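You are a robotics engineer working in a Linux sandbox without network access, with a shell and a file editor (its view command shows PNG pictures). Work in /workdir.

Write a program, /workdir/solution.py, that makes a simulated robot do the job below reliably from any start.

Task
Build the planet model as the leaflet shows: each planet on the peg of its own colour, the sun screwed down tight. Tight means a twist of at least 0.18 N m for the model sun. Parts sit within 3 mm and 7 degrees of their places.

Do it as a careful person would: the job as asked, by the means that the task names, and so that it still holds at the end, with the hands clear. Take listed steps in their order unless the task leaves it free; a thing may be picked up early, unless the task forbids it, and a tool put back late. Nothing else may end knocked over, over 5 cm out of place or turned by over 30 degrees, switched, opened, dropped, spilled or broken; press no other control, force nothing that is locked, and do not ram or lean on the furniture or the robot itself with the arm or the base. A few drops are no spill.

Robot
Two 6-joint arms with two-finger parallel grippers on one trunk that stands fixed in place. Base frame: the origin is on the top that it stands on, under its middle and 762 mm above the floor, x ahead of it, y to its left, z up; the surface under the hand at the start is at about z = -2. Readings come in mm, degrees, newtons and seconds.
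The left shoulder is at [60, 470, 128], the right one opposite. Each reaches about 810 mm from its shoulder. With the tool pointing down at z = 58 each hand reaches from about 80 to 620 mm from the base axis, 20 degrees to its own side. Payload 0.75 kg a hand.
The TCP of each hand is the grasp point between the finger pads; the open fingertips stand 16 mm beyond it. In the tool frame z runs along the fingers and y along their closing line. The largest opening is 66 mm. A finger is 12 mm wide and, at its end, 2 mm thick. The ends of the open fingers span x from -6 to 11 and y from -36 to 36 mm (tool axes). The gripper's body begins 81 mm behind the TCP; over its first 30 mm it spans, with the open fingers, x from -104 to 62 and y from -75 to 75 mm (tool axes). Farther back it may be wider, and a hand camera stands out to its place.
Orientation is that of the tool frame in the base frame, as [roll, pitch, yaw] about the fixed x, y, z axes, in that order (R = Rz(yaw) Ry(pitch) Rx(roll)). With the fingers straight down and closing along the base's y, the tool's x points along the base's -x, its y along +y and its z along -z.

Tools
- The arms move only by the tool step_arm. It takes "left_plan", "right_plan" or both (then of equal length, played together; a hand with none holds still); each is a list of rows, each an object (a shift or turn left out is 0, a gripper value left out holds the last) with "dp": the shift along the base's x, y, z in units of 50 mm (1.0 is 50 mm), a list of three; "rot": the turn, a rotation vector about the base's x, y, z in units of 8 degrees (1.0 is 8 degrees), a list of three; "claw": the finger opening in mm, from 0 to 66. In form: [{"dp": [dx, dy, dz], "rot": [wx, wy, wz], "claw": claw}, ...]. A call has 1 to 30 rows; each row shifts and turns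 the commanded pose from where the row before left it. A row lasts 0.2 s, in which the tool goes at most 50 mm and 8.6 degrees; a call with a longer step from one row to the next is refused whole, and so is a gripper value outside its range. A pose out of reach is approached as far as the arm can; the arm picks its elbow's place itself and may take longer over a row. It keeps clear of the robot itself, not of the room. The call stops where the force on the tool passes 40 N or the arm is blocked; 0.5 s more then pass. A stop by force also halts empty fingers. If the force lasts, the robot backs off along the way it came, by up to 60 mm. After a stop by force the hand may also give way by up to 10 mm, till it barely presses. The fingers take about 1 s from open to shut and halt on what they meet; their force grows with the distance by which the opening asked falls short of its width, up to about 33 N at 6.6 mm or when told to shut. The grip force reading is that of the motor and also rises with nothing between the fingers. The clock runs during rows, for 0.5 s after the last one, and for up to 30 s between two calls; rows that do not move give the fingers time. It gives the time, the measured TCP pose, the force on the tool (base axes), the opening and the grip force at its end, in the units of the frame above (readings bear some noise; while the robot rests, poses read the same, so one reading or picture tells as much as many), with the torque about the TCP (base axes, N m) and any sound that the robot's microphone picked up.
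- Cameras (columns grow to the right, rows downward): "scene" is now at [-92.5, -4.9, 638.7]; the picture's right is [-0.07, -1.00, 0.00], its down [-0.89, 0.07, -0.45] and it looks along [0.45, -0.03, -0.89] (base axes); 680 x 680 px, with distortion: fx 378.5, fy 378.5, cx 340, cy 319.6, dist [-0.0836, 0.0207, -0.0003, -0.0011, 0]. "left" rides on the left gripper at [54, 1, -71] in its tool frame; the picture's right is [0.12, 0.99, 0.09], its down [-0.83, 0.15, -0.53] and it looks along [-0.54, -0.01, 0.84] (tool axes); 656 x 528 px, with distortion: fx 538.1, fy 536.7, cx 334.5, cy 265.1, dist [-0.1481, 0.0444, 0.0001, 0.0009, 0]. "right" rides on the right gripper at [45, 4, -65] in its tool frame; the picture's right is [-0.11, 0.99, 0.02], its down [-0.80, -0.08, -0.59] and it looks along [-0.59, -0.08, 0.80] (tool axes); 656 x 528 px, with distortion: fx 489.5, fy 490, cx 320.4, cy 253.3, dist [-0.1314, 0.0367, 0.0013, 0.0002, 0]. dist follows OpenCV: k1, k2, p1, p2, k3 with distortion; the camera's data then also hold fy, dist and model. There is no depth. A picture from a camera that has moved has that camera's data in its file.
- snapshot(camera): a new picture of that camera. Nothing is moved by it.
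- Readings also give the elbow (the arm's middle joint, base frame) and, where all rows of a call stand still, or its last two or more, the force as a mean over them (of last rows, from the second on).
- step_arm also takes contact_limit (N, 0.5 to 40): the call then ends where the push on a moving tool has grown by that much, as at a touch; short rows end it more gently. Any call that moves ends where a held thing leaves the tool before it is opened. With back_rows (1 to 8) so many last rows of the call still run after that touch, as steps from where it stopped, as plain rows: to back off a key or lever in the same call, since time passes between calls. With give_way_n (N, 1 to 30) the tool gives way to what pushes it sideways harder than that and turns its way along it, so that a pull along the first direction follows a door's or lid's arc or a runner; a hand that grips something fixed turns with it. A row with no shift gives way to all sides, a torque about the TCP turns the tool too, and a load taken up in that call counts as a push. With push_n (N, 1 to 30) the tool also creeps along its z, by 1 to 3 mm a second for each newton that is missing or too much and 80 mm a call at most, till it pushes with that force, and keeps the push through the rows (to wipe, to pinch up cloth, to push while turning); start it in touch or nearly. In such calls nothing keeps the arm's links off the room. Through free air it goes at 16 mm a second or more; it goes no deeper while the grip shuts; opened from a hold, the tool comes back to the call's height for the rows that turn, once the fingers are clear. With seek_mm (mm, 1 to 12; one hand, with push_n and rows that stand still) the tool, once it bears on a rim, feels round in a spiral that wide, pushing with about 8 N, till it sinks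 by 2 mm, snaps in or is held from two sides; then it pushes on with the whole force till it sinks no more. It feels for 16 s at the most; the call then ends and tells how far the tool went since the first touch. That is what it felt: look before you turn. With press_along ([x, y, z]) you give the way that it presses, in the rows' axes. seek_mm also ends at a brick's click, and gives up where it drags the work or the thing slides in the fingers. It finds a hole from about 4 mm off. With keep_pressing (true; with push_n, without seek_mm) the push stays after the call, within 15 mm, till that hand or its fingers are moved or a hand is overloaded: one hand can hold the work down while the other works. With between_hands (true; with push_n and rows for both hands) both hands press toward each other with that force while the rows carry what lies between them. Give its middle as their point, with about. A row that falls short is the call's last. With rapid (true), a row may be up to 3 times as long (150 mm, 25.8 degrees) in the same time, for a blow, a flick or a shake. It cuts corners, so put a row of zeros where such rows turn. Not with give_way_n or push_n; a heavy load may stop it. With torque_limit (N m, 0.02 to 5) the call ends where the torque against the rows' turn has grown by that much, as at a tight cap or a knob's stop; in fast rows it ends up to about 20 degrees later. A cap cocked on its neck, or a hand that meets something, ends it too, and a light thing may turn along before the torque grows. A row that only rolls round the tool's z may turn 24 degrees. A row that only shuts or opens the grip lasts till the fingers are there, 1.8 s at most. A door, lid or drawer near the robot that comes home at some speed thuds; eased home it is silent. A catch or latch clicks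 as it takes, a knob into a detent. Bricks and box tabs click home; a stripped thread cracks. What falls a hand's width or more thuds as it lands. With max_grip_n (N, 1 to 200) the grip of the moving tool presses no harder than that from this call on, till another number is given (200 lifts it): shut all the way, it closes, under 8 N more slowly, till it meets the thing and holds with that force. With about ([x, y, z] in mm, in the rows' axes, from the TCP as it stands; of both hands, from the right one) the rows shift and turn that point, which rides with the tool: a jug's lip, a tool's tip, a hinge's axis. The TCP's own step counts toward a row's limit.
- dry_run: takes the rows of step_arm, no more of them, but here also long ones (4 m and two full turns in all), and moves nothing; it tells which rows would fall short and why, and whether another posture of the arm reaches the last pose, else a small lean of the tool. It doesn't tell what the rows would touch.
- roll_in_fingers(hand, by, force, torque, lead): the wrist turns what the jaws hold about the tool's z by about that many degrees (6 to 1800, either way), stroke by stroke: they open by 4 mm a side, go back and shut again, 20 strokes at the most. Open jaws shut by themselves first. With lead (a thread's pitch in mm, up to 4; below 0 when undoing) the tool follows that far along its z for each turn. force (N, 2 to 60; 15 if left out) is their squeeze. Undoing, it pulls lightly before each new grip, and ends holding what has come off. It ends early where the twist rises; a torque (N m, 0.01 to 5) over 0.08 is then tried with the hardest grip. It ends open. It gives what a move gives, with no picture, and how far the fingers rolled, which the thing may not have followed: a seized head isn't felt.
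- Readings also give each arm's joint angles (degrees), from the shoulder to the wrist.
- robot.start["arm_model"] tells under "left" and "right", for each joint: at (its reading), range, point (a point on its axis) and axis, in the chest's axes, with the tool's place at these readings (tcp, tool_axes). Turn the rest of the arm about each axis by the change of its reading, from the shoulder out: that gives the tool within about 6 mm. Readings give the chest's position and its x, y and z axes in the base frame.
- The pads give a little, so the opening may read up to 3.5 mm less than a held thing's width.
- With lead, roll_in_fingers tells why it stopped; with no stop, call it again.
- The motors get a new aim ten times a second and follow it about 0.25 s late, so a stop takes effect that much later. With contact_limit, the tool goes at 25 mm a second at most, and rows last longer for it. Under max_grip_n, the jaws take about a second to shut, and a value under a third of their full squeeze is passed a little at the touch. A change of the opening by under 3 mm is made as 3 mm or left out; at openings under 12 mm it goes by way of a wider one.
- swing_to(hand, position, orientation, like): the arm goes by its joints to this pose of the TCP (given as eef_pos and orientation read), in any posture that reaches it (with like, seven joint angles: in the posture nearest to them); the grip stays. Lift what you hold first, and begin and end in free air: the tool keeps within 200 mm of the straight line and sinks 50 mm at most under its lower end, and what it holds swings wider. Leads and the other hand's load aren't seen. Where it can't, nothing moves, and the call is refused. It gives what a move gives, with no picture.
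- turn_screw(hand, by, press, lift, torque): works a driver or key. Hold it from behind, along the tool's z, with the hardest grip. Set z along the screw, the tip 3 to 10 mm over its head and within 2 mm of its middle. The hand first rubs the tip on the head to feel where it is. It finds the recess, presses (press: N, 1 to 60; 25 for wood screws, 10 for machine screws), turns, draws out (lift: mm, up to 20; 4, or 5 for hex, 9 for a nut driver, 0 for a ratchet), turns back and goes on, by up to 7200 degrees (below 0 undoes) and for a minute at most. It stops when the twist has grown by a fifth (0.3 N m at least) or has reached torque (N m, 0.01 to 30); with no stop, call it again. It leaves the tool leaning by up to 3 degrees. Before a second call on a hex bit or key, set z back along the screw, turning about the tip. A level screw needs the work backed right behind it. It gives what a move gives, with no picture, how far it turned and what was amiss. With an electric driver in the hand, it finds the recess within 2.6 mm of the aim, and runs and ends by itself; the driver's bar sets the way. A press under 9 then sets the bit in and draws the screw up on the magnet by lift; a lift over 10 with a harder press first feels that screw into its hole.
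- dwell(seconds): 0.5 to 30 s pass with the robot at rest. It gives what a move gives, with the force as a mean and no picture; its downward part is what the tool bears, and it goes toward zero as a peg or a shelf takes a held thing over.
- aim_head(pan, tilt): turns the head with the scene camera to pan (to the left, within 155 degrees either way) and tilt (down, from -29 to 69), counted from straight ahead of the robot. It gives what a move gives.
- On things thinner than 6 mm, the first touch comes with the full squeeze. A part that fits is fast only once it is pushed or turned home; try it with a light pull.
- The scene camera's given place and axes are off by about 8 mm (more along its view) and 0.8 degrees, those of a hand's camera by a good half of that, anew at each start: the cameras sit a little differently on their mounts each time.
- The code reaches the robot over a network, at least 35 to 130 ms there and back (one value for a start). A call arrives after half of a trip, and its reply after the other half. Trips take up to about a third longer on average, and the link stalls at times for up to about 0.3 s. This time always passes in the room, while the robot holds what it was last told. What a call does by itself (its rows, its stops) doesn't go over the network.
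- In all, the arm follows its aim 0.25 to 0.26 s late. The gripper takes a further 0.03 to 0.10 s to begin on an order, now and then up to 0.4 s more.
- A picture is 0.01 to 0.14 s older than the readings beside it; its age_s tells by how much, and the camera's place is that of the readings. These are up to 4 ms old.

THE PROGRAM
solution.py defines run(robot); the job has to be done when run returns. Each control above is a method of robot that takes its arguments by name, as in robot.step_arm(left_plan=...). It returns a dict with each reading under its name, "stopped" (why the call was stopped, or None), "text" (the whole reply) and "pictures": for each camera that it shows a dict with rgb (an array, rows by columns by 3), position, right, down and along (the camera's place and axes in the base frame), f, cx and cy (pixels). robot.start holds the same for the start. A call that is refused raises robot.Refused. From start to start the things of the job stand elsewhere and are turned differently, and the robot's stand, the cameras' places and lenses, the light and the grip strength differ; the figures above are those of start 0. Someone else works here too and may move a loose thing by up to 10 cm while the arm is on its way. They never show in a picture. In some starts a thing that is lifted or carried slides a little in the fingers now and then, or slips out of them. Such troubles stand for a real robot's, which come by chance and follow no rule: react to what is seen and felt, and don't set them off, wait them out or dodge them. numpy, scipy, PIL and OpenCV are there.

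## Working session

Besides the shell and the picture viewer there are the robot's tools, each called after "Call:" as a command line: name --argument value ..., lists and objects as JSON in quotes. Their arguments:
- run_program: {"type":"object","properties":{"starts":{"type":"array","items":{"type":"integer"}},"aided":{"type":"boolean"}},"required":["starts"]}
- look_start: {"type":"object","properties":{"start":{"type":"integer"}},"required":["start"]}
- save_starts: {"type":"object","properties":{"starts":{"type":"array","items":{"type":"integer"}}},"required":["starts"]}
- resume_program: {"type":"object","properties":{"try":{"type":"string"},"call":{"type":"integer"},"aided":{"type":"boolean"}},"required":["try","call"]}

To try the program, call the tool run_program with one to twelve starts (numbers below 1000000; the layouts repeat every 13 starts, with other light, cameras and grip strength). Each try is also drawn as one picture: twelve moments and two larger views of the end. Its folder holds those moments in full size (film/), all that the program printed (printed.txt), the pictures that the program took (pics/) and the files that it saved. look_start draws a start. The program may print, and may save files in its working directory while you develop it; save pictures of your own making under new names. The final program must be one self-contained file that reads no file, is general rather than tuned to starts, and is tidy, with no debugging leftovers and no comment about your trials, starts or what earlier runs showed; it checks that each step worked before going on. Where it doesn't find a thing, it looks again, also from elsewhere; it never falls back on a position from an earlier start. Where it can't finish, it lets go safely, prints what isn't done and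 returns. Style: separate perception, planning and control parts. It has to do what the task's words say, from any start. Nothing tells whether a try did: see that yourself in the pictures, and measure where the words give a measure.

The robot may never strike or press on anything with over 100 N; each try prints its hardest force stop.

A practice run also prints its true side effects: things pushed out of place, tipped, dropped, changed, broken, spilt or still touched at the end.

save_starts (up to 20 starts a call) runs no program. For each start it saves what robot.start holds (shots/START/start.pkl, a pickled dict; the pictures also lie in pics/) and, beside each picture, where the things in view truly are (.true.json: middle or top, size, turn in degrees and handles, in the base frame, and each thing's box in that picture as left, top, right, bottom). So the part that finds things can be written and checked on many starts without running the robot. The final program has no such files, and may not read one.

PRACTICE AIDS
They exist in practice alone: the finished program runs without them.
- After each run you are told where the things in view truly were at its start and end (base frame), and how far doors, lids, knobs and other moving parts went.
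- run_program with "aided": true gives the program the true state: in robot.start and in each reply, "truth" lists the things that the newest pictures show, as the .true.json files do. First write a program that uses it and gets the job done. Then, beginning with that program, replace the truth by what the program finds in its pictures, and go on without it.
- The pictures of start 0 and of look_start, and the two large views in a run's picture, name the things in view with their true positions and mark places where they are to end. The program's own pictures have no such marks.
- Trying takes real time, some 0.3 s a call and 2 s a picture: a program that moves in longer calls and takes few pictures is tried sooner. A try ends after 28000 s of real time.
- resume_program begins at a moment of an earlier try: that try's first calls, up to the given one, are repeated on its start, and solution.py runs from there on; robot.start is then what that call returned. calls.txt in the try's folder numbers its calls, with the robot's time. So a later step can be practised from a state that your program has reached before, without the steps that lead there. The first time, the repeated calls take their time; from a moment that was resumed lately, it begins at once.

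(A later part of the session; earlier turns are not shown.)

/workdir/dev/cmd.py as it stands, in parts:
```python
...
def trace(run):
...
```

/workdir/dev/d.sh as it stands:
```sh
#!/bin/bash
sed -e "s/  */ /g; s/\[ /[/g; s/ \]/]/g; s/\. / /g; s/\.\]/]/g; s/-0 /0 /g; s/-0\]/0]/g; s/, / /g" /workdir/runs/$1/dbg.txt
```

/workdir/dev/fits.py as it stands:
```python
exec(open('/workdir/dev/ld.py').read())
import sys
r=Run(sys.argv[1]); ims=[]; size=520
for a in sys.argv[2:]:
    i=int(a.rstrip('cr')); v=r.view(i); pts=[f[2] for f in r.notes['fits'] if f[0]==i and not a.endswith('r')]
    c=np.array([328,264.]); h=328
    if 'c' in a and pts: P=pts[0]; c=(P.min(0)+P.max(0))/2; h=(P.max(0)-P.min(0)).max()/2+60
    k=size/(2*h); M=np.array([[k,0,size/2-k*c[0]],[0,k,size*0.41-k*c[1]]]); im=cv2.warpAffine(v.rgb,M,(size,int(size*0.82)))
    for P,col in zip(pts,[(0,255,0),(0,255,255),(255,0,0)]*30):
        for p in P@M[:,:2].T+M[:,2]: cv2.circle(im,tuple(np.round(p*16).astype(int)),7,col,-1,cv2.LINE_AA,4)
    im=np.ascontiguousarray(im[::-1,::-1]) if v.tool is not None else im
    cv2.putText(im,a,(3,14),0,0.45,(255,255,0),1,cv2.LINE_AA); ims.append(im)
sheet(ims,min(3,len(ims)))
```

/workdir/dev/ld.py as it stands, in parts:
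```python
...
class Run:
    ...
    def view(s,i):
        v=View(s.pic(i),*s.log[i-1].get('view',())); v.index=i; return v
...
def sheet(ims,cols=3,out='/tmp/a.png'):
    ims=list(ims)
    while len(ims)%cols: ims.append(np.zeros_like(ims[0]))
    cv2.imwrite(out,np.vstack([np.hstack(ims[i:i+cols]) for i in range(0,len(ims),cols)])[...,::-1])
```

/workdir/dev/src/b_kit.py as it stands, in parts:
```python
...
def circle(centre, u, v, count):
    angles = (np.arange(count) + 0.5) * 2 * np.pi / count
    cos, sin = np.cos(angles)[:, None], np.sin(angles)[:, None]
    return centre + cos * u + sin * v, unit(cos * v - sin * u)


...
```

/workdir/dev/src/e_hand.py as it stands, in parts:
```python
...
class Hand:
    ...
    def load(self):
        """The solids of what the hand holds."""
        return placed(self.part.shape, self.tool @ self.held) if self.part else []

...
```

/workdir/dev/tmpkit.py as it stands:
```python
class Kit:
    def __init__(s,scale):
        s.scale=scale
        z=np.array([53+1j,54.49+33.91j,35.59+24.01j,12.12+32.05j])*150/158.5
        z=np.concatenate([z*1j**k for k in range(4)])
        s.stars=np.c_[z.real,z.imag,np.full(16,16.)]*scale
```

```bash
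cd /workdir && for r in 014_start0 014_start7 014_start11; do echo "#### $r"; dev/d.sh $r | grep -E "calib|site|=====|plan |deliver|lowered|wiggled|TROUBLE|ROBOT|RESULT|found model|tighten|after" | sed -e 's/<base.*//; s/; the commanded pose is now the measured one//' | cut -c1-150; done; echo; dev/d.sh 014_start5 | sed -n '471,$p' | grep -vE "bring|stem" | cut -c1-130
```

```text
#### 014_start0
[19] calib right [0.42 0.29 0.53 0.57 0.28 0.36 0.45 1.15] [279.8 -23.6 0.4] yaw -57.2 tilt [0 0] 0.98 [0.02 0.38 -0.17 -0.92 4.4 -1.44 -0.02 -0.03 0.
[21] calib right [0.55 0.12 0.48 0.39 0.18 0.35 0.25 0.34] [279.6 -23.8 0.7] yaw -57.1 tilt [0 0] 0.99 [0.02 0.2 -0.07 -0.92 4.39 -1.54 0 -0.03 0.03 -
[21] site [235 0 0.7] yaw -135.0 tilt [0 0] 1.14
[37] found model [234.4 -4.5 0.8] yaw -136.4 tilt [-0.1 0] 16
[43] found model [234.2 -4.7 0.5] yaw -136.4 tilt [0 0.1] 16
[60] calib left [0.26 0.58 0.52 0.8 0.66 0.55 0.71 0.33] [244.4 -5.6 0.5] yaw -136.6 tilt [0 0] 0.99 [-0.02 0.07 0.45 0.78 -1 -2.95 -0.01 -0.02 -0.07 
[64] ===== white t 118.4 real 127 cpu 27
[64] plan left 6.6 0.0 h-92p-5 h44p-0
[76] deliver 8.0 0.0 h44p-1
[84] lowered [0.32 0.56 59.08] 3.78
[99] lowered [-0.03 0.18 -0.89] 4.08
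[104] RESULT white [0 0.1 -0.3] yaw 0.0 tilt [0 0.2] <white [241 -8 31] y-136 t0> 
[104] ===== orange t 175.9 real 199 cpu 35
[104] plan left 2.8 0.0 h94p0 h-46p-0
[116] deliver 1.9 0.0 h-46p-1
[125] lowered [-0.31 -0.6 46.94] 7.41
[133] lowered [-0.54 0 45.69] 3.94
[141] lowered [1.14 -0.37 44.7] 4.53
[144] wiggled [0.35 -0.76 32.84] 3.93
[146] wiggled [0.13 -0.32 27.67] 4.14
[151] RESULT orange [0.2 -0.1 -0.1] yaw 0.0 tilt [-0.1 0.1] <orange [239 2 43] y134 t0> 
[151] ===== pink t 242.3 real 286 cpu 43
[151] plan left 0.7 0.0 h-137p-1 h-136p0
[163] deliver 0.6 0.0 h43p-1
[176] lowered [0.37 -0.07 0.01] 5.01
[181] RESULT pink [0 -0.2 0.4] yaw 2.0 tilt [0 -0.9] <pink [245 -9 55] y-89 t0> 
[181] ===== purple t 289.0 real 352 cpu 51
[181] plan left 12.8 0.0 h45p22 h-46p20
[193] deliver 0.1 0.0 h-46p21
[204] lowered [-0.48 -0.61 0.1] 3.48
[209] RESULT purple [-0.1 -0.3 0.1] yaw 0.3 tilt [0.3 0.1] <purple [250 -4 67] y-1 t0> 
[209] ===== sun t 324.1 real 403 cpu 54
[209] plan right 2.4 0.0 h60p28 h74p28
[222] deliver 0.0 0.0 h74p30
[231] lowered [-0.68 -1.21 11.72] 7.35
[238] lowered [-0.32 0.55 12.39] 3.94
[246] lowered [1.8 -0.7 11.33] 4.48
[253] lowered [-3.01 -1.14 11.78] 3.31
[260] lowered [-0.86 0.88 12.37] 4.96
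[268] lowered [0.01 -1.89 11.59] 5.74
[269] TROUBLE the sun does not go on
[289] found model [234.5 -4.4 0.7] yaw -136.4 tilt [0.3 0.2] 7
[289] deliver 0.3 0.0 h59p33
[299] lowered [-3.83 -1.72 18.09] 9.1
[308] lowered [0.01 0.22 0.17] 0.0
[315] lowered [0.38 0 10.75] 3.65
[322] lowered [-1.8 -0.26 9.54] 3.91
[331] lowered [-0.79 1.54 1.87] 3.31
[336] RESULT sun [0.3 0 3.3] yaw 0.0 tilt [3.6 -0.1] <sun [117 141 18] y136 t70> 
[336] TROUBLE the sun did not stay on
[340] found model [234 -4 0.7] yaw -136.4 tilt [0 -0.2] 7
[344] plan left 3.1 0.0 h-166p-30 h-61p39
[357] deliver 0.7 0.0 h-67p39
[365] lowered [1.02 2.28 12.72] 5.62
[373] lowered [0.72 0.51 13.09] 6.67
[380] lowered [-0.48 -0.34 14.18] 5.15
[387] lowered [1.48 3.19 12.79] 6.24
[396] lowered [1.35 0.77 7.24] 5.15
[401] TROUBLE the model is not where it was
[405] found model [234.7 -3.6 0.6] yaw -136.0 tilt [-0.6 -2.3] 5
[490] TROUBLE the left hand fell short of its goal
[494] found model [234.8 -4.3 0.4] yaw -136.3 tilt [0 -0.1] 5
[584] TROUBLE the sun is nowhere to be seen
[588] found model [234.1 -4.6 0.5] yaw -136.5 tilt [-0.1 0] 7
[669] TROUBLE the sun is nowhere to be seen
[673] found model [234 -4.4 0.8] yaw -136.5 tilt [-0.1 -0.1] 7
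#### 014_start7
[19] calib right [0.24 0.79 0.38 0.66 0.81 0.32 0.8 0.44] [283.4 -5.1 -0.6] yaw -72.8 tilt [0 0] 1.0 [0 -0.34 -0.23 2.03 0.21 2.63 0 0.05 0.07 -0.02]
[19] site [235 -10 -0.6] yaw -135.0 tilt [0 0] 0.55
[35] found model [233.5 -14.9 -1.1] yaw -137.4 tilt [-0.1 0.1] 15
[41] found model [233.6 -15 -0.9] yaw -137.5 tilt [-0.1 0.1] 15
[58] calib left [0.24 0.81 0.35 0.82 0.63 0.38 0.74 0.31] [236.9 -16.8 -0.8] yaw -137.6 tilt [0 0] 1.0 [0.02 0.15 0.49 -1.55 1.16 -0.39 -0.01 0 -0.03 
[62] ===== white t 114.8 real 122 cpu 28
[62] plan left 6.5 0.0 h-80p0 h43p-0
[74] deliver 5.8 0.0 h43p1
[89] lowered [0.18 0.18 26.9] 5.86
[91] wiggled [0.1 0.32 15.93] 4.95
[93] wiggled [0.11 0.05 6.86] 5.36
[98] RESULT white [0 -0.3 -0.1] yaw 1.5 tilt [-0.1 -0.1] <white [235 -22 30] y-136 t0> 
[98] ===== orange t 164.5 real 181 cpu 29
[98] plan left 3.4 0.0 h-78p0 h133p0
[110] deliver 3.3 0.0 h133p0
[124] lowered [0.05 0.69 21] 6.48
[126] wiggled [-0.03 0.69 12.51] 5.24
[128] wiggled [-0.07 0.77 8.11] 6.03
[133] RESULT orange [-0.1 -0.2 -0.3] yaw 0.7 tilt [0 0.1] <orange [234 -13 42] y133 t0> 
[133] ===== pink t 220.3 real 257 cpu 37
[133] plan left 0.1 0.0 h-37p1 h-47p0
[145] deliver 0.0 0.0 h-49p2
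[153] lowered [-0.41 0.57 32.34] 4.26
[155] wiggled [-0.46 1.01 26.04] 3.47
[157] wiggled [-0.16 -0.09 19.43] 4.43
[162] RESULT pink [-0.1 0.1 -0.4] yaw 1.6 tilt [0.1 -1.6] <pink [239 -25 54] y-91 t0> 
[162] ===== purple t 268.2 real 316 cpu 45
[162] plan left 2.5 0.0 h-129p-1 h-47p-0
[174] deliver 0.0 0.0 h-47p0
[186] lowered [0.15 -0.68 -0.16] 4.92
[191] RESULT purple [0.2 -0.5 -0.1] yaw 2.3 tilt [0.2 0.4] <purple [244 -19 66] y-1 t0> 
[191] ===== sun t 304.8 real 361 cpu 48
[191] plan right 1.1 0.0 h45p28 h72p28
[204] deliver 0.0 0.0 h72p29
[212] lowered [-1.3 -0.78 12.85] 6.14
[220] lowered [-0.36 -0.02 12.79] 5.51
[227] lowered [0.53 -0.67 13.5] 5.33
[234] lowered [-4.04 -1.84 12.64] 5.22
[241] lowered [-0.47 0.92 12.84] 4.58
[248] lowered [0.29 -1.45 13.12] 5.6
[249] TROUBLE the sun does not go on
[269] found model [233.6 -14.9 -0.5] yaw -137.5 tilt [0.2 -0.1] 7
[269] deliver 0.0 0.0 h72p30
[279] lowered [-0.17 -0.07 9.17] 4.52
[281] wiggled [-0.19 -0.62 5.86] 5.13
[286] RESULT sun [-0.2 0.1 5.6] yaw -0.0 tilt [-0.2 0.3] <sun [238 -19 108] y12 t0> 
[296] after 159.53 0.03 [-0.3 1.0 1.9] [232.9 -14.5 114.7] yaw 116.9 tilt [0.4 0.1]
[304] after 160.22 -0.01 [1.0 1.5 -2.9] [233.1 -13.7 116.5] yaw -27.8 tilt [-0.1 0.2]
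[312] after 159.22 0.05 [-2.5 -4.4 0.6] [231.3 -10.9 114.3] yaw -63.4 tilt [0 0.1]
[320] after 159.6 0.05 [-1.0 2.7 -0.8] [227.6 -10.6 114.9] yaw -138.4 tilt [0.1 0.1]
[328] after 159.49 0.06 [0.7 4.9 2.6] [225.7 -6.8 111.7] yaw -127.9 tilt [0.2 0.4]
[336] after 159.41 0.05 [-0.7 1.4 0.1] [220.4 -2.4 111.5] yaw -71.2 tilt [-0.1 0.7]
[344] after 160.0 0.02 [1.3 0.1 -2.9] [218.4 -2.4 110.2] yaw 112.2 tilt [-0.1 0]
[352] ROBOT step_arm ['stopped in row 3 (right hand): the torque grew by the amount asked']
[352] after -150.26 -0.2 [1.2 2.1 5.4] [218.8 -1.8 111] yaw -17.1 tilt [0 0.1]
[353] tighten -149.88 0.09 [0.9 -1.2 -0.6] [218.6 -2.1 111] yaw 79.5 tilt [-0.1 0.1]
[354] tighten -147.09 0.21 [-0.5 -3.1 2.6] [218.4 -2.1 111] yaw 141.9 tilt [-0.1 0]
[355] tighten -144.3 0.24 [-0.4 -3.8 3.7] [218.3 -2.2 111] yaw 38.7 tilt [0 -0.1]
[356] tighten -141.71 0.28 [-1.0 -1.4 0.2] [218 -2.1 111] yaw -139.9 tilt [-0.1 0]
[357] tighten -138.71 0.34 [-0.8 -2.3 3.4] [217.8 -2 111] yaw 54.6 tilt [0.1 -0.1]
[364] found model [217.7 -1.5 -1.7] yaw -28.9 tilt [-0.8 -0.9] 6
[364] ===== mercury t 578.2 real 775 cpu 60
[364] plan right 1.8 0.0 h75p28 h94p29
[376] deliver 0.3 0.0 h93p28
[384] lowered [0.5 -0.26 9.21] 5.35
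[392] lowered [1.15 -0.01 11.56] 5.99
[399] lowered [0.04 -0.18 10.29] 5.63
[407] lowered [-3.23 -7.49 12.19] 8.02
[411] TROUBLE the seat of the mercury is not where it was
[433] found model [203.5 -3.6 -1.2] yaw -41.6 tilt [2.3 1] 5
[433] deliver 0.3 0.0 h80p31
[443] lowered [0.27 -0.38 8.67] 5.5
[451] lowered [3.49 0.65 12] 7.69
[459] lowered [-2.61 -2.43 12.71] 8.01
[467] lowered [7.6 -1.64 11.27] 4.64
[471] TROUBLE the seat of the mercury is not where it was
[502] ROBOT step_arm ['stops so far: 1 the hardest at 51 N' 'stopped in row 4 (right hand): the force on the tool passed its limit at 51 N (the readin
#### 014_start11
[19] calib right [0.27 0.19 0.26 0.55 0.59 0.16 0.49 0.41] [340.6 -82 -6.1] yaw -98.3 tilt [0 0] 0.97 [-0.03 -0.08 0.1 2.77 1.5 -1.56 0 -0.08 -0.02 0]
[19] site [220 -65 -6.1] yaw -135.0 tilt [0 0] 0.33
[35] found model [217.4 -68.9 -6.4] yaw -136.9 tilt [0.1 0.1] 16
[41] found model [217.6 -69 -6.2] yaw -137.0 tilt [0.1 0] 16
[58] calib left [0.25 0.33 0.38 0.51 0.63 0.6 0.63 0.21] [230.6 -72.7 -5.6] yaw -137.6 tilt [0 0] 0.97 [-0.01 0.04 -0.05 -0.26 -0.14 -2.75 0 -0.06 0.0
[64] ===== white t 125.3 real 153 cpu 53
[64] plan left 6.9 0.0 h-80p-16 h43p-12
[76] deliver 9.5 0.0 h43p-12
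[85] lowered [0 1.15 58.1] 6.66
[100] lowered [-0.27 0.13 -0.35] 3.96
[105] RESULT white [0.1 0 0.1] yaw 0.2 tilt [-0.3 0.3] <white [224 -76 24] y-138 t0> 
[105] ===== orange t 200.6 real 243 cpu 64
[105] plan left 1.8 0.0 h-83p10 h-47p10
[117] deliver 2.1 0.0 h-47p11
[126] lowered [-2.62 0.78 53.08] 6.22
[135] lowered [-1.12 0.2 34.41] 3.8
[138] wiggled [-0.6 -0.34 24.59] 3.93
[140] wiggled [-0.71 -0.29 18.86] 4.81
[145] RESULT orange [-0.1 0 -0.1] yaw 0.3 tilt [-0.3 -0.1] <orange [222 -68 35] y133 t0> 
[145] ===== pink t 278.6 real 356 cpu 91
[145] plan left 3.1 0.0 h-140p-12 h43p-12
[157] deliver 1.0 0.0 h42p-13
[168] lowered [0.07 0.15 20.99] 7.47
[170] wiggled [0.26 -0.15 20.61] 7.56
[172] wiggled [0.59 -0.17 20.44] 7.79
[177] RESULT pink [-0.4 0 -0.1] yaw 1.9 tilt [-0.5 -0.6] <pink [228 -79 47] y-91 t0> 
[177] ===== purple t 324.8 real 422 cpu 94
[177] plan left 21.8 0.0 h-61p0 h43p0
[189] deliver inf 0.0 h43p1
[189] TROUBLE the purple cannot be brought to its place as it is held
[201] found model [217.7 -67.5 -4.9] yaw -137.4 tilt [0.3 -2.9] 5
[201] deliver inf 0.0 h42p3
[201] TROUBLE the purple cannot be brought to its place as it is held
[212] found model [217.7 -67.7 -5.3] yaw -137.4 tilt [0.3 -2.6] 5
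[212] deliver inf 0.0 h42p3
[212] TROUBLE the purple cannot be brought to its place as it is held
[223] found model [217.4 -67.9 -5] yaw -137.4 tilt [0.6 -1.4] 5
[231] plan left 2.4 0.0 h15p20 h-47p19
[243] deliver inf 0.0 h133p23
[243] TROUBLE the purple cannot be brought to its place as it is held
[255] found model [217.6 -68.6 -5.7] yaw -137.1 tilt [0.1 -0.7] 5
[255] deliver inf 0.0 h133p22
[255] TROUBLE the purple cannot be brought to its place as it is held
[266] found model [217.3 -69 -5.5] yaw -137.0 tilt [0.4 1] 5
[266] deliver inf 0.0 h134p21
[266] TROUBLE the purple cannot be brought to its place as it is held
[277] found model [217.4 -68.5 -6] yaw -137.0 tilt [0 -0.6] 5

[614] fit held mars [0 -0.1 0.1 0.1 0.3 0] 0.79 66 1
[614] fit model [0.5 0.1 0 0.2 0.1 -0.1] 0.67 600 None
[614] fit carrier [0 0.1 -0.1 0 0.1 0] 0.66 56
[618] lower 2.5 of 11.7 lag 5.5 [-2.0 -6.6 14.5]
[618] lowered [-1.32 -0.59 9.13] 5.51
[622] fit held mars [0 0.1 0.2 -3.1 1.3 0] 0.89 61 1
[622] fit model [-2 -1.5 -0.2 -0.2 0.4 1.1] 0.63 572 None
[622] fit carrier [-0.1 0.2 0 0 -0.1 1.3] 0.66 41
[625] lower 4.4 of 13.4 lag 3.6 [-2.0 -5.8 12.7]
[625] lowered [-1.05 -0.64 9] 3.58
[629] fit held mars [-0.1 -0.1 0.2 -1.3 0.6 0] 0.85 60 1
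[629] fit model [-1 -1.2 0 0 0.2 1.3] 0.64 582 None
[629] fit carrier [-0.1 0.3 0.1 0 -0.1 1.4] 0.71 45
[633] lower 7.5 of 11.9 lag 0.5 [0.2 0.3 1.9]
[634] lower 11.9 of 11.9 lag 3.6 [-4.2 -9.6 15.1]
[634] lowered [0.45 -0.13 -0.03] 3.63
[639] fit model [-0.2 -0.1 0 -0.1 -0.1 -0.1] 0.59 809 None
[639] fit on seat mars [0.8 -1.1 0.3 -0.5 -1.2 0] 0.93 72
[639] RESULT mars [0 1.3 0.3] yaw 0.0 tilt [0.7 -1.1] <mars [158 -108 62] y38 t0> <base [208 -69 31] y172 t0>
[639] ===== jupiter t 1161.7 real 1469 cpu 206
[639] plan right 1.9 0.0 h-15p20 h67p20
[641] fit loose jupiter [5.3 -2.7 -2.8 0 -0.1 0] 0.65 113
[643] fit loose jupiter [3.5 0 -1.1 0.1 0 0] 0.37 116
[643] TROUBLE the jupiter is not as it was
[651] found model [212.4 -70.3 -6.2] yaw 169.9 tilt [0.3 0.2] 6
[653] fit spot mercury [235.5 -474 16.5 0 0 0] 0.93 100
[653] fit spot jupiter [305.7 -397.2 21.3 0 0 0] 0.8 100
[655] fit spot jupiter [304.7 -397.1 23.7 0 0 0] 0.82 100
[657] fit spot jupiter [304.7 -396.8 24 0 0 0] 0.75 100
[657] fit lie jupiter [305.1 -397.4 22.9 0 0 0] 0.9 100 0.0
[657] plan right 1.8 0.0 h15p20 h67p20
[659] fit loose jupiter [0.7 0.6 0.1 -0.1 0 0] 0.85 112
[661] fit loose jupiter [-1.7 -0.3 2.4 -0.2 0.1 0] 0.9 115
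[667] gripped 33.4 35.47
[669] fit held jupiter [1.4 -0.1 -1 0 2.9 0] 0.78 82 2
[669] deliver 0.1 0.0 h67p23
[671] fit held jupiter [-0.4 -1.2 0.5 1.9 -0.6 0] 0.84 82 1
[671] fit model [0.5 0 0.3 0.2 -0.3 -0.2] 0.75 453 None
[671] fit carrier [-0.1 -0.1 -0.2 -0.2 0 0] 0.65 80
[674] fit held jupiter [0 0 0 -0.1 0 0] 0.79 82 1
[674] fit model [0.1 0.1 0 0.2 0 -0.1] 0.72 408 None
[674] fit carrier [0.1 0 0 0 -0.1 -0.1] 0.38 13
[674] TROUBLE the seat of the jupiter is not where it was
[703] lower 8.0 of 20 lag -0.0 [-1.2 -0.6 0.9]
[704] lower 15.5 of 20 lag 0.5 [-0.7 -1.2 1.7]
[705] lower 17.3 of 20 lag 6.2 [-0.8 -5.9 19.6]
[709] END 1296.1 real 1621 cpu 227
```

```bash
cd /workdir && python dev/fits.py 014_start5 271 286 393 546 560 587
```

```text
(no output)
```

View /tmp/a.png

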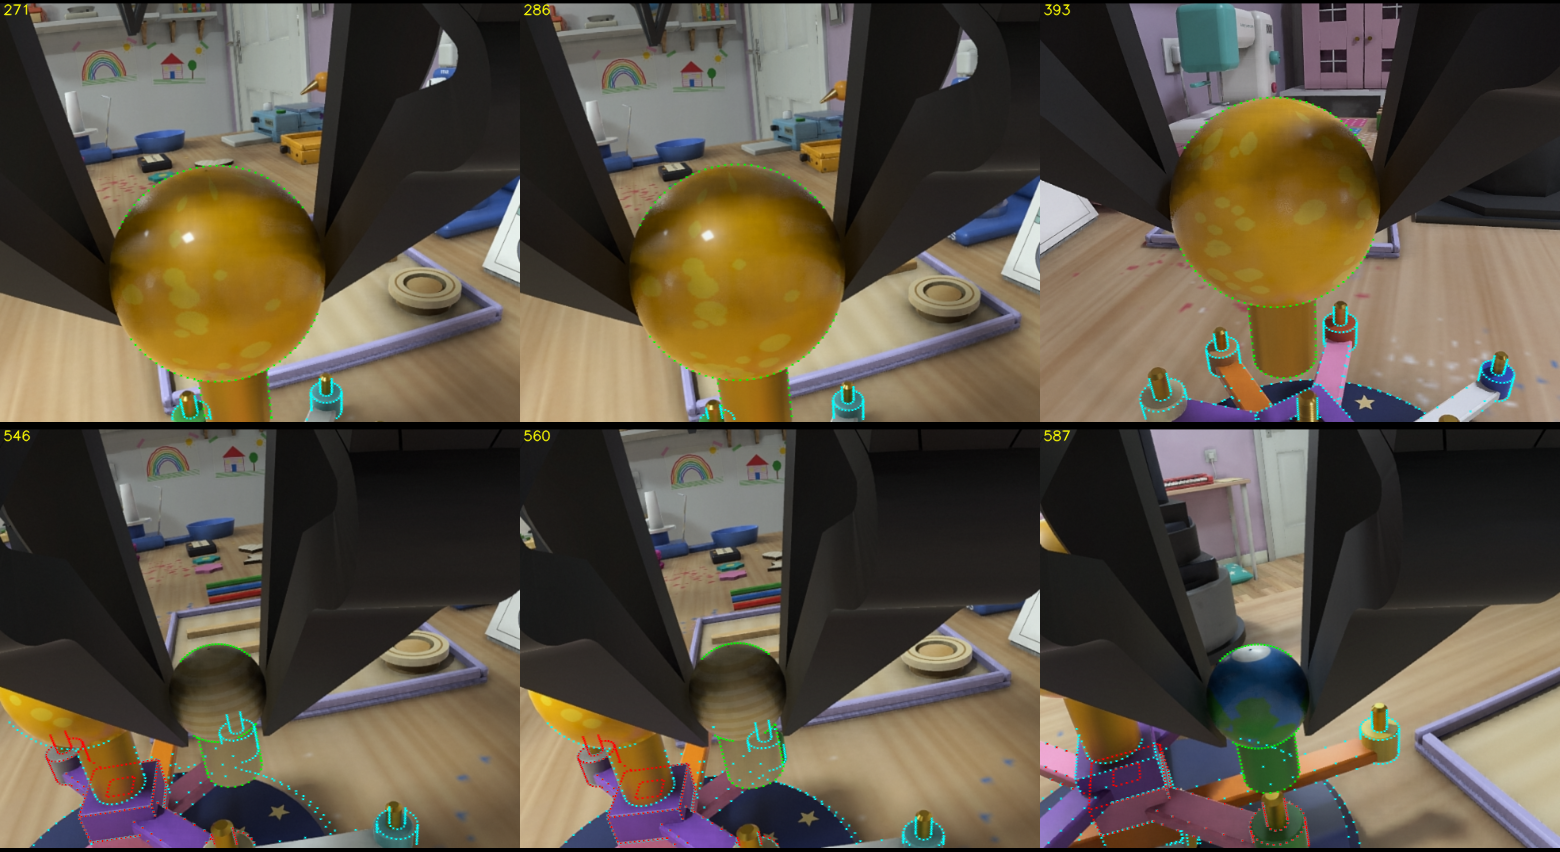

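```bash
cd /workdir && dev/d.sh 014_start7 | awk -F'[][]' '$2>=364 && $2<=411' | cut -c1-120; dev/d.sh 014_start5 | awk -F'[][]' '$2>=611 && $2<=634' | grep -E "bring|lower"; python dev/fits.py 014_start7 378 381 388 && cp /tmp/a.png /tmp/b.png && python dev/fits.py 014_start0 336 342 349 && python -c "
import cv2,numpy as np
cv2.imwrite('/tmp/a.png',np.vstack([cv2.imread('/tmp/b.png'),cv2.imread('/tmp/a.png')]))"
```

```text
[364] found model [217.7 -1.5 -1.7] yaw -28.9 tilt [-0.8 -0.9] 6
[364] ===== mercury t 578.2 real 775 cpu 60
[364] plan right 1.8 0.0 h75p28 h94p29
[366] fit loose mercury [0.9 -0.3 -0.3 -0.1 -0.1 0] 0.66 130
[366] stem 0.54 37 colour 1.0
[368] fit loose mercury [0.1 -0.4 0.2 -0.1 -0.1 0] 0.75 126
[368] stem 0.64 39 colour 0.99
[370] bring [-4.75 -2.55 -4.24]
[371] bring [-0.76 0.11 0.71]
[372] bring [0.67 -0.01 -0.01]
[373] bring [0 -0.2 -0.09]
[374] gripped 15.0 17.78
[376] fit held mercury [-0.4 -1.2 0.6 0.8 -1.4 0] 0.98 53 1
[376] deliver 0.3 0.0 h93p28
[378] fit held mercury [0 -0.4 0.2 -0.1 0 0] 0.87 53 1
[378] fit model [0.4 -0.9 0.6 -1 0.8 0.4] 0.65 704 5
[378] fit carrier [0 -0.1 -0.1 0.1 -0.1 0] 0.64 137
[380] bring [-1.47 -2.42 -3.58]
[381] fit held mercury [-0.2 0.6 -0.1 -2.5 -0.3 0] 0.75 52 9
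[381] fit model [0.1 -0.5 0.3 -0.1 -0.1 0] 0.68 653 5
[381] fit carrier [0.1 -0.2 -0.1 0.1 -0.2 0] 0.72 132
[382] bring [-0.92 -0.57 0.36]
[383] bring [0.48 0.17 0.6]
[384] lower 2.6 of 11.9 lag 5.4 [-1.5 -6.7 11.9]
[384] lowered [0.5 -0.26 9.21] 5.35
[387] bring [-3.55 -1.8 -6.25]
[388] fit held mercury [0.7 -1.1 -0.1 4.2 2.6 0.2] 0.78 51 4
[388] fit model [0.1 0.1 -0.1 0 0.1 0.1] 0.69 674 5
[388] fit carrier [0.1 -0.2 0 0.2 -0.1 0] 0.63 132
[389] bring [-0.57 0.13 -1.32]
[390] bring [1.2 0.1 -1.06]
[391] bring [0.62 -0.96 -1.11]
[392] lower 2.0 of 13.6 lag 6.0 [-0.9 0.2 1.5]
[392] lowered [1.15 -0.01 11.56] 5.99
[395] bring [-1.94 -2.43 -5.28]
[396] fit held mercury [-0.4 -3.2 1.6 4.8 -2.5 0] 0.79 53 4
[396] fit model [-0.1 -0.1 0.3 0 0 0] 0.66 653 5
[396] fit carrier [0 0 -0.2 -0.2 -0.2 0] 0.7 138
[397] bring [0.77 -0.63 0.36]
[398] bring [0.21 -0.11 -0.24]
[399] lower 2.4 of 12.7 lag 5.6 [-2.6 -5.8 13.3]
[399] lowered [0.04 -0.18 10.29] 5.63
[402] bring [-3.71 2.63 -4.89]
[403] fit held mercury [0.1 -1.3 0.8 0.1 0.3 0] 0.75 53 2
[403] fit model [-0.1 -1.2 -0.1 -0.2 0.1 -1.1] 0.66 636 6
[403] fit carrier [0 0 -0.2 0.1 0.1 0] 0.69 136
[404] bring [-8.65 -0.9 -6.92]
[405] bring [-8.09 2.4 0.19]
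[406] bring [-8.01 2.48 0.24]
[407] lower -0.0 of 12.3 lag 8.0 [0.7 -19.1 24.6]
[407] lowered [-3.23 -7.49 12.19] 8.02
[410] bring [6.8 -3.23 -7.63]
[411] fit held mercury [-0.9 5 -2.3 -11.4 -1 0.3] 0.73 52 127
[411] fit model [-3.1 -0.1 0 -0.3 0.1 0.1] 0.03 670 5
[411] TROUBLE the seat of the mercury is not where it was
[613] bring [0.47 -5.01 -5.62]
[615] bring [1.74 0.23 0.84]
[616] bring [-0.59 -0.54 0.06]
[617] bring [-0.59 -0.54 0.06]
[618] lower 2.5 of 11.7 lag 5.5 [-2.0 -6.6 14.5]
[618] lowered [-1.32 -0.59 9.13] 5.51
[621] bring [0.91 -4.99 -9.33]
[623] bring [0.57 0.58 -0.33]
[624] bring [-0.12 -0.51 -1.72]
[625] lower 4.4 of 13.4 lag 3.6 [-2.0 -5.8 12.7]
[625] lowered [-1.05 -0.64 9] 3.58
[628] bring [-0.15 -4.65 -8.22]
[630] bring [1.78 -1.67 -1.9]
[631] bring [-0.23 0.74 -0.88]
[632] bring [-0.31 0.6 -0.18]
[633] lower 7.5 of 11.9 lag 0.5 [0.2 0.3 1.9]
[634] lower 11.9 of 11.9 lag 3.6 [-4.2 -9.6 15.1]
[634] lowered [0.45 -0.13 -0.03] 3.63
```

View /tmp/a.png

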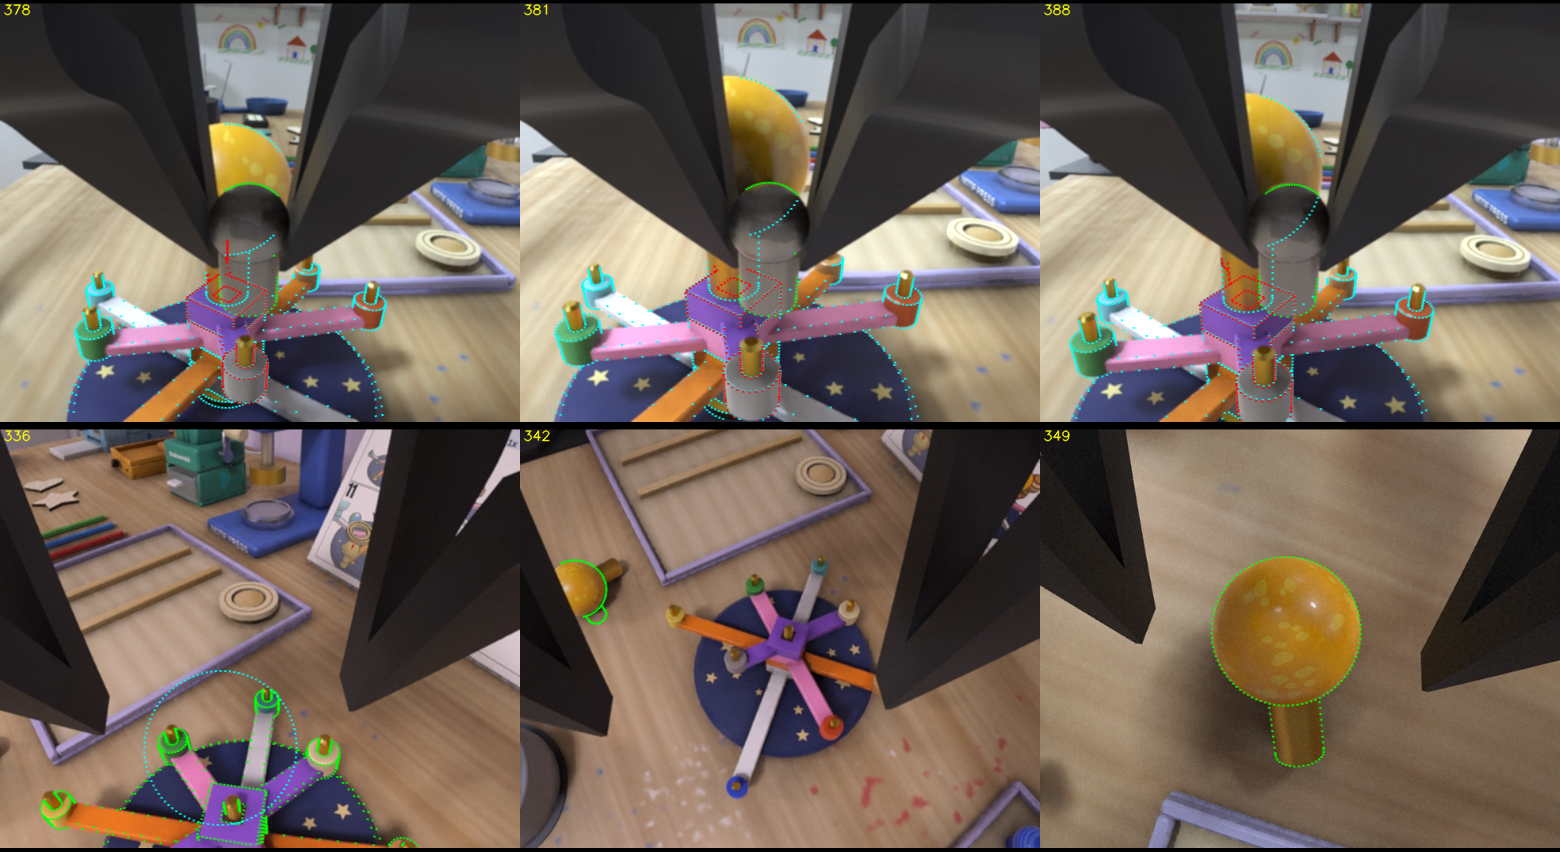

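```bash
cd /workdir && grep -l "seek_mm\|push_n" dev/*.py dev/src_old/*; python - <<'EOF' | sed -e "s/  */ /g; s/\[ /[/g; s/ \]/]/g"
import sys; sys.path.insert(0,'dev')
exec(open('dev/cmd.py').read().split("if __name__")[0])
for run,a,b in (('014_start5',411,458),('014_start7',350,358)):
  for o in trace(run):
    if a<=o['i']<=b and not o['snap']:
        print(o['i'],f"n{o['n']}{'R' if o['rot'] else ''}",'dc',np.round(o['dc'],1),'dm',np.round(o['dm'],1),'off',np.round(o['off'],1),'f',o['f'],o['tq'],o['w'])
L=pickle.load(open('runs/014_start5/log.pkl','rb'))
print(L['log'][452]['reply']['text']); print(L['log'][454]['reply']['text'])
EOF
grep -i tray /tmp/all.txt | head -30 | cut -c1-160
```

```text
411 n3 dc [0. 0. 0.] dm [-0.4 0.3 2.4] off [0. -0.1 14.7] f [-0.1 1.7 -1.8] [-0.08 0.01 -0.01] 41.4
412 n2 dc [-0. 0. -3.] dm [0.3 -0.6 -2.5] off [-0.3 0.5 14.2] f [1.9 -4.6 2.1] [0.04 0. 0.02] 41.4
413 n17R dc [0. 0. 0.] dm [-0.8 1.5 -0.5] off [0.5 -1. 14.7] f [-1.4 3. -8.] [-0.04 -0.03 0.02] 41.4
414 n3 dc [0. 0. 0.] dm [0.4 -1.3 2.7] off [0.1 0.3 12.] f [0.7 -0.5 0.3] [-0.03 0.01 -0.02] 66.1
415 n17R dc [0. 0. 0.] dm [1.1 0.5 1.9] off [-1. -0.2 10.1] f [-0.3 2.8 -1.3] [-0.06 -0.02 -0.01] 66.1
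417 n2R dc [-2.7 -0.4 -13.7] dm [-0.5 0.3 -5.1] off [-3.2 -0.9 1.5] f [-0.3 1.8 0.1] [0.08 -0.01 -0.02] 66.1
418 n2 dc [-0.8 -0.8 -0.5] dm [0.2 0. -1.6] off [-4.2 -1.7 2.6] f [-0.8 3.4 -0.3] [0. -0.06 -0.01] 66.1
419 n3 dc [0. 0. 0.] dm [-0.9 -0.3 -0.4] off [-3.3 -1.4 3.] f [-1.3 7.3 0.6] [-0.15 -0.06 -0.03] 40.7
420 n2 dc [-0. 0. -3.] dm [0. 0. 0.] off [-3.3 -1.4 -0.] f [-1.2 5.2 2.7] [0.08 0.03 0.03] 40.7
421 n17R dc [0. 0. 0.] dm [-0.3 -0.2 -0.9] off [-3. -1.2 0.9] f [-1.1 2.9 5.9] [0.02 0.2 0.04] 40.7
422 n3 dc [0. 0. 0.] dm [0.1 -0.6 0.2] off [-3.1 -0.6 0.7] f [-0.3 -0.9 1.1] [0.08 0.01 0.05] 65.7
423 n17R dc [0. 0. 0.] dm [-0.1 -0.1 -3.3] off [-3. -0.5 4.] f [0.5 1.2 -1.] [-0.05 -0.03 -0.03] 65.7
425 n2R dc [0.5 -0.7 21.8] dm [0.1 -0.7 8.2] off [-2.6 -0.4 17.6] f [1.7 -7.4 0.9] [0.05 0.03 0.01] 65.7
426 n2 dc [0.3 1.2 -3.4] dm [-0.3 0.7 -3.1] off [-2. 0. 17.3] f [1.6 -5.6 -0.1] [0.08 0.05 -0.02] 65.7
427 n3 dc [0. 0. 0.] dm [0.3 1.1 0.] off [-2.3 -1.1 17.3] f [0. 0.6 -1.] [-0.12 -0.01 0.] 41.4
428 n2 dc [-0. 0. -3.] dm [-0.1 0.1 -0.1] off [-2.2 -1.2 14.4] f [1. -2.4 1.8] [0.05 0.01 -0.02] 41.4
429 n17R dc [0. 0. 0.] dm [-2.4 1.5 2.1] off [0.2 -2.7 12.3] f [-1.7 3.9 -2.3] [0.06 0.02 0.] 41.4
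430 n3 dc [0. 0. 0.] dm [-0.4 -1.6 1.8] off [0.6 -1.1 10.5] f [-1.5 2.1 -1.2] [-0.06 -0.01 0.02] 66.1
431 n17R dc [0. 0. 0.] dm [2.3 0. 4.9] off [-1.7 -1.1 5.6] f [-1.7 2.5 -0.3] [0.04 0.01 -0.01] 66.1
433 n2R dc [-3.8 -1.7 -14.3] dm [-3. -1.4 -12.3] off [-2.5 -1.4 3.5] f [-2. 4.5 -0.7] [-0.1 -0.03 -0.03] 66.1
434 n2 dc [2.2 -0.7 2.7] dm [0.4 -1.1 2.6] off [-0.7 -1. 3.6] f [-1.5 4.2 -0.8] [-0.09 -0.03 0.06] 66.1
435 n3 dc [0. 0. 0.] dm [1.7 0.4 0.] off [-2.4 -1.4 3.6] f [-1.8 5.9 1.3] [-0.07 -0.07 0.02] 41.4
436 n2 dc [-0. 0. -3.] dm [0. 0. 0.] off [-2.4 -1.4 0.6] f [-0.5 2.5 4.4] [0.07 0.05 0.01] 41.4
437 n17R dc [0. 0. 0.] dm [1.1 -1.6 -0.8] off [-3.5 0.2 1.4] f [-1.3 0.7 -0.4] [0.03 -0.05 0.02] 41.0
438 n3 dc [0. 0. 0.] dm [-0.2 0.6 -1.9] off [-3.3 -0.4 3.3] f [-0.4 1.9 0.3] [0.03 0.02 0.03] 66.1
439 n17R dc [0. 0. 0.] dm [-0.7 -0.3 0.] off [-2.6 -0.1 3.3] f [0. 2.8 -0.2] [-0.03 -0.02 -0.03] 66.1
441 n2R dc [2.1 -3.4 20.9] dm [0.9 -2.6 6.7] off [-1.4 -0.9 17.5] f [1.1 -2.2 -1.1] [-0.03 0.01 0.] 66.1
442 n3 dc [0.3 1.7 -4.8] dm [-0.3 0.4 -4.8] off [-0.7 0.4 17.6] f [1.9 -6.4 0.3] [0.1 -0.02 0.] 66.1
443 n3 dc [0. 0. 0.] dm [0.1 0.8 -0.4] off [-0.8 -0.4 18.] f [-0.1 2.3 -1.8] [-0.17 -0.07 -0.04] 41.0
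444 n2 dc [-0. 0. -3.] dm [0. -0.3 -0.1] off [-0.8 -0.1 15.1] f [0.8 -3.2 -0.4] [0.08 0.05 0.] 41.0
445 n17R dc [0. 0. 0.] dm [0.5 -1.1 -0.5] off [-1.3 1. 15.6] f [1.6 -8.9 1.2] [0.22 -0.11 0.05] 41.0
446 n3 dc [0. 0. 0.] dm [-0.5 0.5 -0.8] off [-0.8 0.5 16.4] f [0.6 -6.1 1.3] [0.07 0.05 -0.01] 66.1
447 n17R dc [0. 0. 0.] dm [-0.2 0.7 2.3] off [-0.6 -0.2 14.1] f [0.5 -2.8 -0.3] [0.05 -0.01 0.01] 66.1
449 n2R dc [-3.5 -2.2 -12.8] dm [0.1 -1. -2.] off [-4.2 -1.4 3.2] f [-1. 5.8 -0.7] [-0.05 -0.03 -0.04] 66.1
450 n2 dc [-0.5 -0.2 0.6] dm [-1.2 -0.7 1.3] off [-3.6 -0.9 2.5] f [-0.5 4.2 -0.9] [-0.04 -0.04 -0.03] 66.1
451 n3 dc [0. 0. 0.] dm [0.3 -0.7 -0.1] off [-3.9 -0.2 2.6] f [-1.1 4. 4.9] [0.01 -0.06 0.06] 41.4
452 n2 dc [-0. 0. -3.] dm [-0.1 0.1 -0.1] off [-3.8 -0.3 -0.3] f [2.7 -1.4 11.2] [0.25 0.41 0.01] 41.4
453 n17R dc [0. 0. 0.] dm [0.4 -1.7 -0.9] off [-4.2 1.4 0.6] f [0.4 -2.5 1.8] [0.19 -0.07 -0.21] 41.4
454 n3R dc [0. 0. 0.] dm [0. 0. 0.] off [0. 0. 0.] f [-0.7 -1. -2.1] [0.11 -0.12 0.13] 41.4
455 n3R dc [0. 0. 0.] dm [0.9 0.2 -0.3] off [-0.9 -0.2 0.3] f [-0.9 1.7 -3.8] [-0.1 0.02 0.16] 41.4
456 n3R dc [0. 0. 0.] dm [-0.1 0.2 0.] off [-0.8 -0.4 0.3] f [-1.5 2.8 -4.2] [-0.14 0.04 0.12] 41.4
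457 n3R dc [0. 0. 0.] dm [0. 0.1 0.] off [-0.8 -0.5 0.3] f [0.6 -3.2 6.3] [0.34 -0.24 0.42] 41.4
458 n3 dc [0. 0. 0.] dm [-0.7 -0.4 -0.6] off [-0.1 -0.1 0.9] f [-0.4 -1. 0.5] [0.04 0.01 -0.03] 66.1
350 n3 dc [0. 0. 0.] dm [-0.2 0. 0.1] off [1.5 4. 13.] f [-1.3 -3. 2.2] [0.12 0.03 -0.04] 44.0
351 n2 dc [-0. -0. -3.] dm [0. 0. 0.] off [1.5 4. 9.9] f [-0.1 -1. 1.] [-0.03 0.17 0.01] 44.0
352 n17R dc [0. 0. 0.] dm [0.3 0.3 -0.1] off [1.2 3.7 10.] f [1.2 2.1 5.4] [-0.2 -0.12 -0.21] 44.0
353 n3R dc [0. 0. 0.] dm [-0.1 -0.3 0.] off [0.1 0.3 0.] f [0.9 -1.2 -0.6] [0.24 0.07 0.1] 44.0
354 n3R dc [0. 0. 0.] dm [-0.2 0. 0.] off [0.3 0.3 0.] f [-0.5 -3.1 2.6] [0.35 0.23 0.22] 44.0
355 n3R dc [0. 0. 0.] dm [-0.1 0. 0.] off [0.4 0.3 0.] f [-0.4 -3.8 3.7] [0.34 0.23 0.25] 44.0
356 n3R dc [0. 0. 0.] dm [-0.3 0. 0.] off [0.7 0.3 0.] f [-1. -1.4 0.2] [0.11 -0.02 0.28] 44.0
357 n3R dc [0. 0. 0.] dm [-0.2 0.1 0.] off [0.9 0.2 0.] f [-0.8 -2.3 3.4] [0.35 0.19 0.35] 44.0
358 n3 dc [0. 0. 0.] dm [0.2 -0.9 0.5] off [0.7 1.1 -0.5] f [-0.2 -2.6 -0.9] [0.05 -0.03 -0.02] 66.0
t: 763.0
left_eef_pos: [210.8, -67.5, 99.6]
left_orientation: [-179.3, -2.1, -38.7]
left_force: [0.4, -2.5, 1.8]
left_ft_torque: [0.19, -0.07, -0.21]
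left_gripper_width: 41.4
left_finger_force: 32.8
left_joint angles: [75.0, 44.8, 0.0, 45.2, -1.8, 88.7, -143.7]
left_elbow: [126.0, 224.9, 299.1]
right_eef_pos: [277.8, -448.7, 231.6]
right_orientation: [179.0, -0.4, -179.1]
right_force: [-0.4, -0.1, -0.8]
right_ft_torque: [0.05, -0.03, 0.03]
right_gripper_width: 54.0
right_finger_force: 0.1
right_joint angles: [4.7, -26.3, 0.0, 114.8, 1.0, 92.0, 3.8]
right_elbow: [-20.1, -477.0, 422.8]
left joints allow a turn about the tool's z of: [30.0, -310.0]
chest position: [0.1, -0.1, 128.0]
chest axes: [[1.0, 0.0, 0.0], [0.0, 1.0, 0.0], [0.0, 0.0, 1.0]]
head pan, tilt: [-11.4, 51.3]
stopped in row 16 (left hand): the torque grew by the amount asked; the commanded pose is now the measured one
t: 765.4
left_eef_pos: [211.7, -67.3, 99.3]
left_orientation: [-179.2, -1.9, -41.6]
left_force: [-0.9, 1.7, -3.8]
left_mean force: [-1.33, 2.93, -4.37]
left_ft_torque: [-0.1, 0.02, 0.16]
left_gripper_width: 41.4
left_finger_force: 32.0
left_joint angles: [74.9, 44.9, 0.0, 45.0, -1.8, 88.9, -146.7]
left_elbow: [125.9, 225.0, 298.0]
right_eef_pos: [277.8, -448.7, 231.6]
right_orientation: [179.0, -0.4, -179.1]
right_force: [-0.6, 0.3, 0.2]
right_mean force: [-0.59, -0.26, -0.34]
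right_ft_torque: [0.0, -0.1, 0.01]
right_gripper_width: 54.0
right_finger_force: 0.2
right_joint angles: [4.7, -26.3, 0.0, 114.8, 1.0, 92.0, 3.8]
right_elbow: [-20.1, -477.0, 422.8]
left joints allow a turn about the tool's z of: [20.0, -320.0]
chest position: [0.1, -0.1, 128.0]
chest axes: [[1.0, 0.0, 0.0], [0.0, 1.0, 0.0], [0.0, 0.0, 1.0]]
head pan, tilt: [-11.4, 51.3]
    parts tray [313.0, -356.0, -1.0] [240.0, 230.0, 12.0] -90.0 0 [-7.0, 6.0]
    parts tray [304.0, -395.0, -1.0] [236.0, 226.0, 12.0] -86.0 0 [-7.0, 5.0]
    parts tray [291.0, 227.0, 7.0] [254.0, 244.0, 20.0] -80.0 0 [-3.0, 17.0]
    parts tray [335.0, 212.0, 7.0] [266.0, 255.0, 18.0] -89.0 0 [-2.0, 15.0]
```

```bash
cd /workdir && dev/d.sh 014_start7 | grep -E "fit ball|before" | cut -c1-170;  dev/d.sh 014_start0 | awk -F'[][]' '$2>=396 && $2<=494' | grep -v "fit spot" | cut -c1-150; python - <<'EOF' | sed -e "s/  */ /g; s/\[ /[/g; s/ \]/]/g"
exec(open('dev/cmd.py').read().split("if __name__")[0])
for o in trace('014_start0'):
    if 484<=o['i']<=492 and not o['snap']: print(o['i'],o['side'],o['pos'],o['off'],o['f'])
EOF
grep -iE "fob|^[0-9]|start" /tmp/all.txt | head -30 | cut -c1-140
```

```text
[288] fit ball [0.3 0.5 0.6 0 0 0] 0.92 100 [0.52 0.56 6.21] <sun [238 -19 108] y12 t0> <base [238 -19 38] y-45 t0>
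[295] before -162.4 -0.03 [-0.6 -0.6 11.5] [233.1 -14.6 115.9] yaw 19.1 tilt [0.2 -0.3]
[299] fit ball [-0.2 -0.1 -1.3 0 0 0] 0.99 100 [0.34 0.47 4.9] <sun [238 -19 107] y51 t0> <base [238 -19 38] y-45 t0>
[303] before -163.09 -0.04 [0.5 0.7 1.0] [233 -14.5 116.8] yaw 148.8 tilt [-0.3 0]
[307] fit ball [0 1.6 -0.8 0 0 0] 0.97 100 [0.37 2.12 4.11] <sun [238 -17 106] y88 t0> <base [238 -17 38] y-80 t0>
[311] before -162.57 0.01 [-0.8 -3.8 1.0] [233.3 -12.7 115.2] yaw 17.4 tilt [0.1 -0.1]
[315] fit ball [-1.7 1.8 -1 0 0 0] 0.97 100 [-1.33 3.89 3.13] <sun [236 -15 105] y126 t0> <base [236 -15 38] y-82 t0>
[319] before -162.97 -0.04 [1.3 2.5 3.1] [230.7 -11.5 115.7] yaw 110.6 tilt [0.3 0]
[323] fit ball [-3.9 1.1 -0.9 0 0 0] 1.0 100 [-5.23 4.99 2.27] <sun [233 -14 104] y165 t0> <base [233 -14 38] y-109 t0>
[327] before -162.81 -0.0 [0.7 -1.0 10.5] [227.9 -9.4 112.5] yaw -113.4 tilt [0.1 0.2]
[331] fit ball [-1.5 2.5 -0.9 0 0 0] 1.0 100 [-6.7 7.48 1.4] <sun [231 -12 103] y-157 t0> <base [231 -12 38] y-111 t0>
[335] before -162.59 -0.03 [-0.6 1.9 9.2] [227.4 -5.8 112.4] yaw -77.7 tilt [0.1 0.3]
[339] fit ball [-5.5 3.2 -0.9 0 0 0] 1.0 97 [-12.18 10.7 0.51] <sun [226 -9 102] y-118 t0> <base [226 -9 38] y-112 t0>
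[343] before -162.9 0.04 [1.0 1.6 -1.3] [219.7 -4.2 110.5] yaw -126.8 tilt [-0.1 -0.1]
[347] fit ball [-2.1 2.3 -0.6 0 0 0] 0.98 100 [-14.28 13.05 -0.13] <sun [224 -6 102] y-81 t0> <base [224 -6 38] y63 t0>
[351] before -162.62 0.01 [-0.1 -1.0 1.0] [218.4 -2.2 111.1] yaw 110.2 tilt [-0.2 0]
[359] fit ball [-0.7 0 0.5 0 0 0] 0.96 100 [-14.97 13.07 0.37] <sun [223 -6 102] y-104 t0> <base [223 -6 38] y63 t0>
[396] lower 7.9 of 8.1 lag 5.2 [-1.8 5.0 10.5]
[396] lowered [1.35 0.77 7.24] 5.15
[401] fit model [0.3 0.1 -0.2 0 -0.1 0] 0.74 31 None
[401] TROUBLE the model is not where it was
[405] found model [234.7 -3.6 0.6] yaw -136.0 tilt [-0.6 -2.3] 5
[467] fit lie sun [491 304.7 54.8 0 0 0] 0.46 100 0.0
[490] TROUBLE the left hand fell short of its goal
[494] found model [234.8 -4.3 0.4] yaw -136.3 tilt [0 -0.1] 5
485 right [293.1 -447.3 230.1] [6.68 -0.17 2.67] [-2.3 -0.4 -1.8]
486 left [384.3 365.4 241.5] [1.93 -2.4 4.23] [-3. 2.1 -1.6]
488 left [566.3 323.1 174.9] [2.48 -5.56 -8.64] [-14.8 5.5 9.5]
490 left [537.1 256.7 151.3] [4.98 8.74 14.34] [-0.9 -1.8 0.1]
491 left [537.1 256.7 151.3] [4.98 8.74 14.34] [-0.6 -1.9 0.8]
492 left [541.1 265.9 195.4] [1.56 -1.28 9.1] [-4.7 1.4 -2.2]
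```

```bash
cd /workdir && cat > dev/crop.py <<'EOF'
exec(open('/workdir/dev/ld.py').read())
import sys
# usage: crop.py RUN:idx[:what] ...   crops round the first logged fit
ims=[]; runs={}; size=380
for a in sys.argv[1:]:
    n,i,*w=a.split(':'); r=runs.setdefault(n,None) or Run(n); runs[n]=r; i=int(i); v=r.view(i)
    pts=[f[2] for f in r.notes['fits'] if f[0]==i and (not w or f[1].startswith(w[0]))]
    P=pts[0]; c=(P.min(0)+P.max(0))/2; h=(P.max(0)-P.min(0)).max()/2+25
    k=size/(2*h); M=np.array([[k,0,size/2-k*c[0]],[0,k,size/2-k*c[1]]]); im=cv2.warpAffine(v.rgb,M,(size,size),flags=cv2.INTER_CUBIC)
    for p in P@M[:,:2].T+M[:,2]: cv2.circle(im,tuple(np.round(p*16).astype(int)),9,(0,255,0),-1,cv2.LINE_AA,4)
    im=np.ascontiguousarray(im[::-1,::-1]); cv2.putText(im,a[4:],(3,14),0,0.45,(255,255,0),1,cv2.LINE_AA); ims.append(im)
sheet(ims,min(4,len(ims)))
EOF
python dev/crop.py 014_start7:368 014_start7:376 014_start7:378 014_start7:381 014_start5:541 014_start5:609 014_start5:614 014_start5:671
```

```text
(no output)
```

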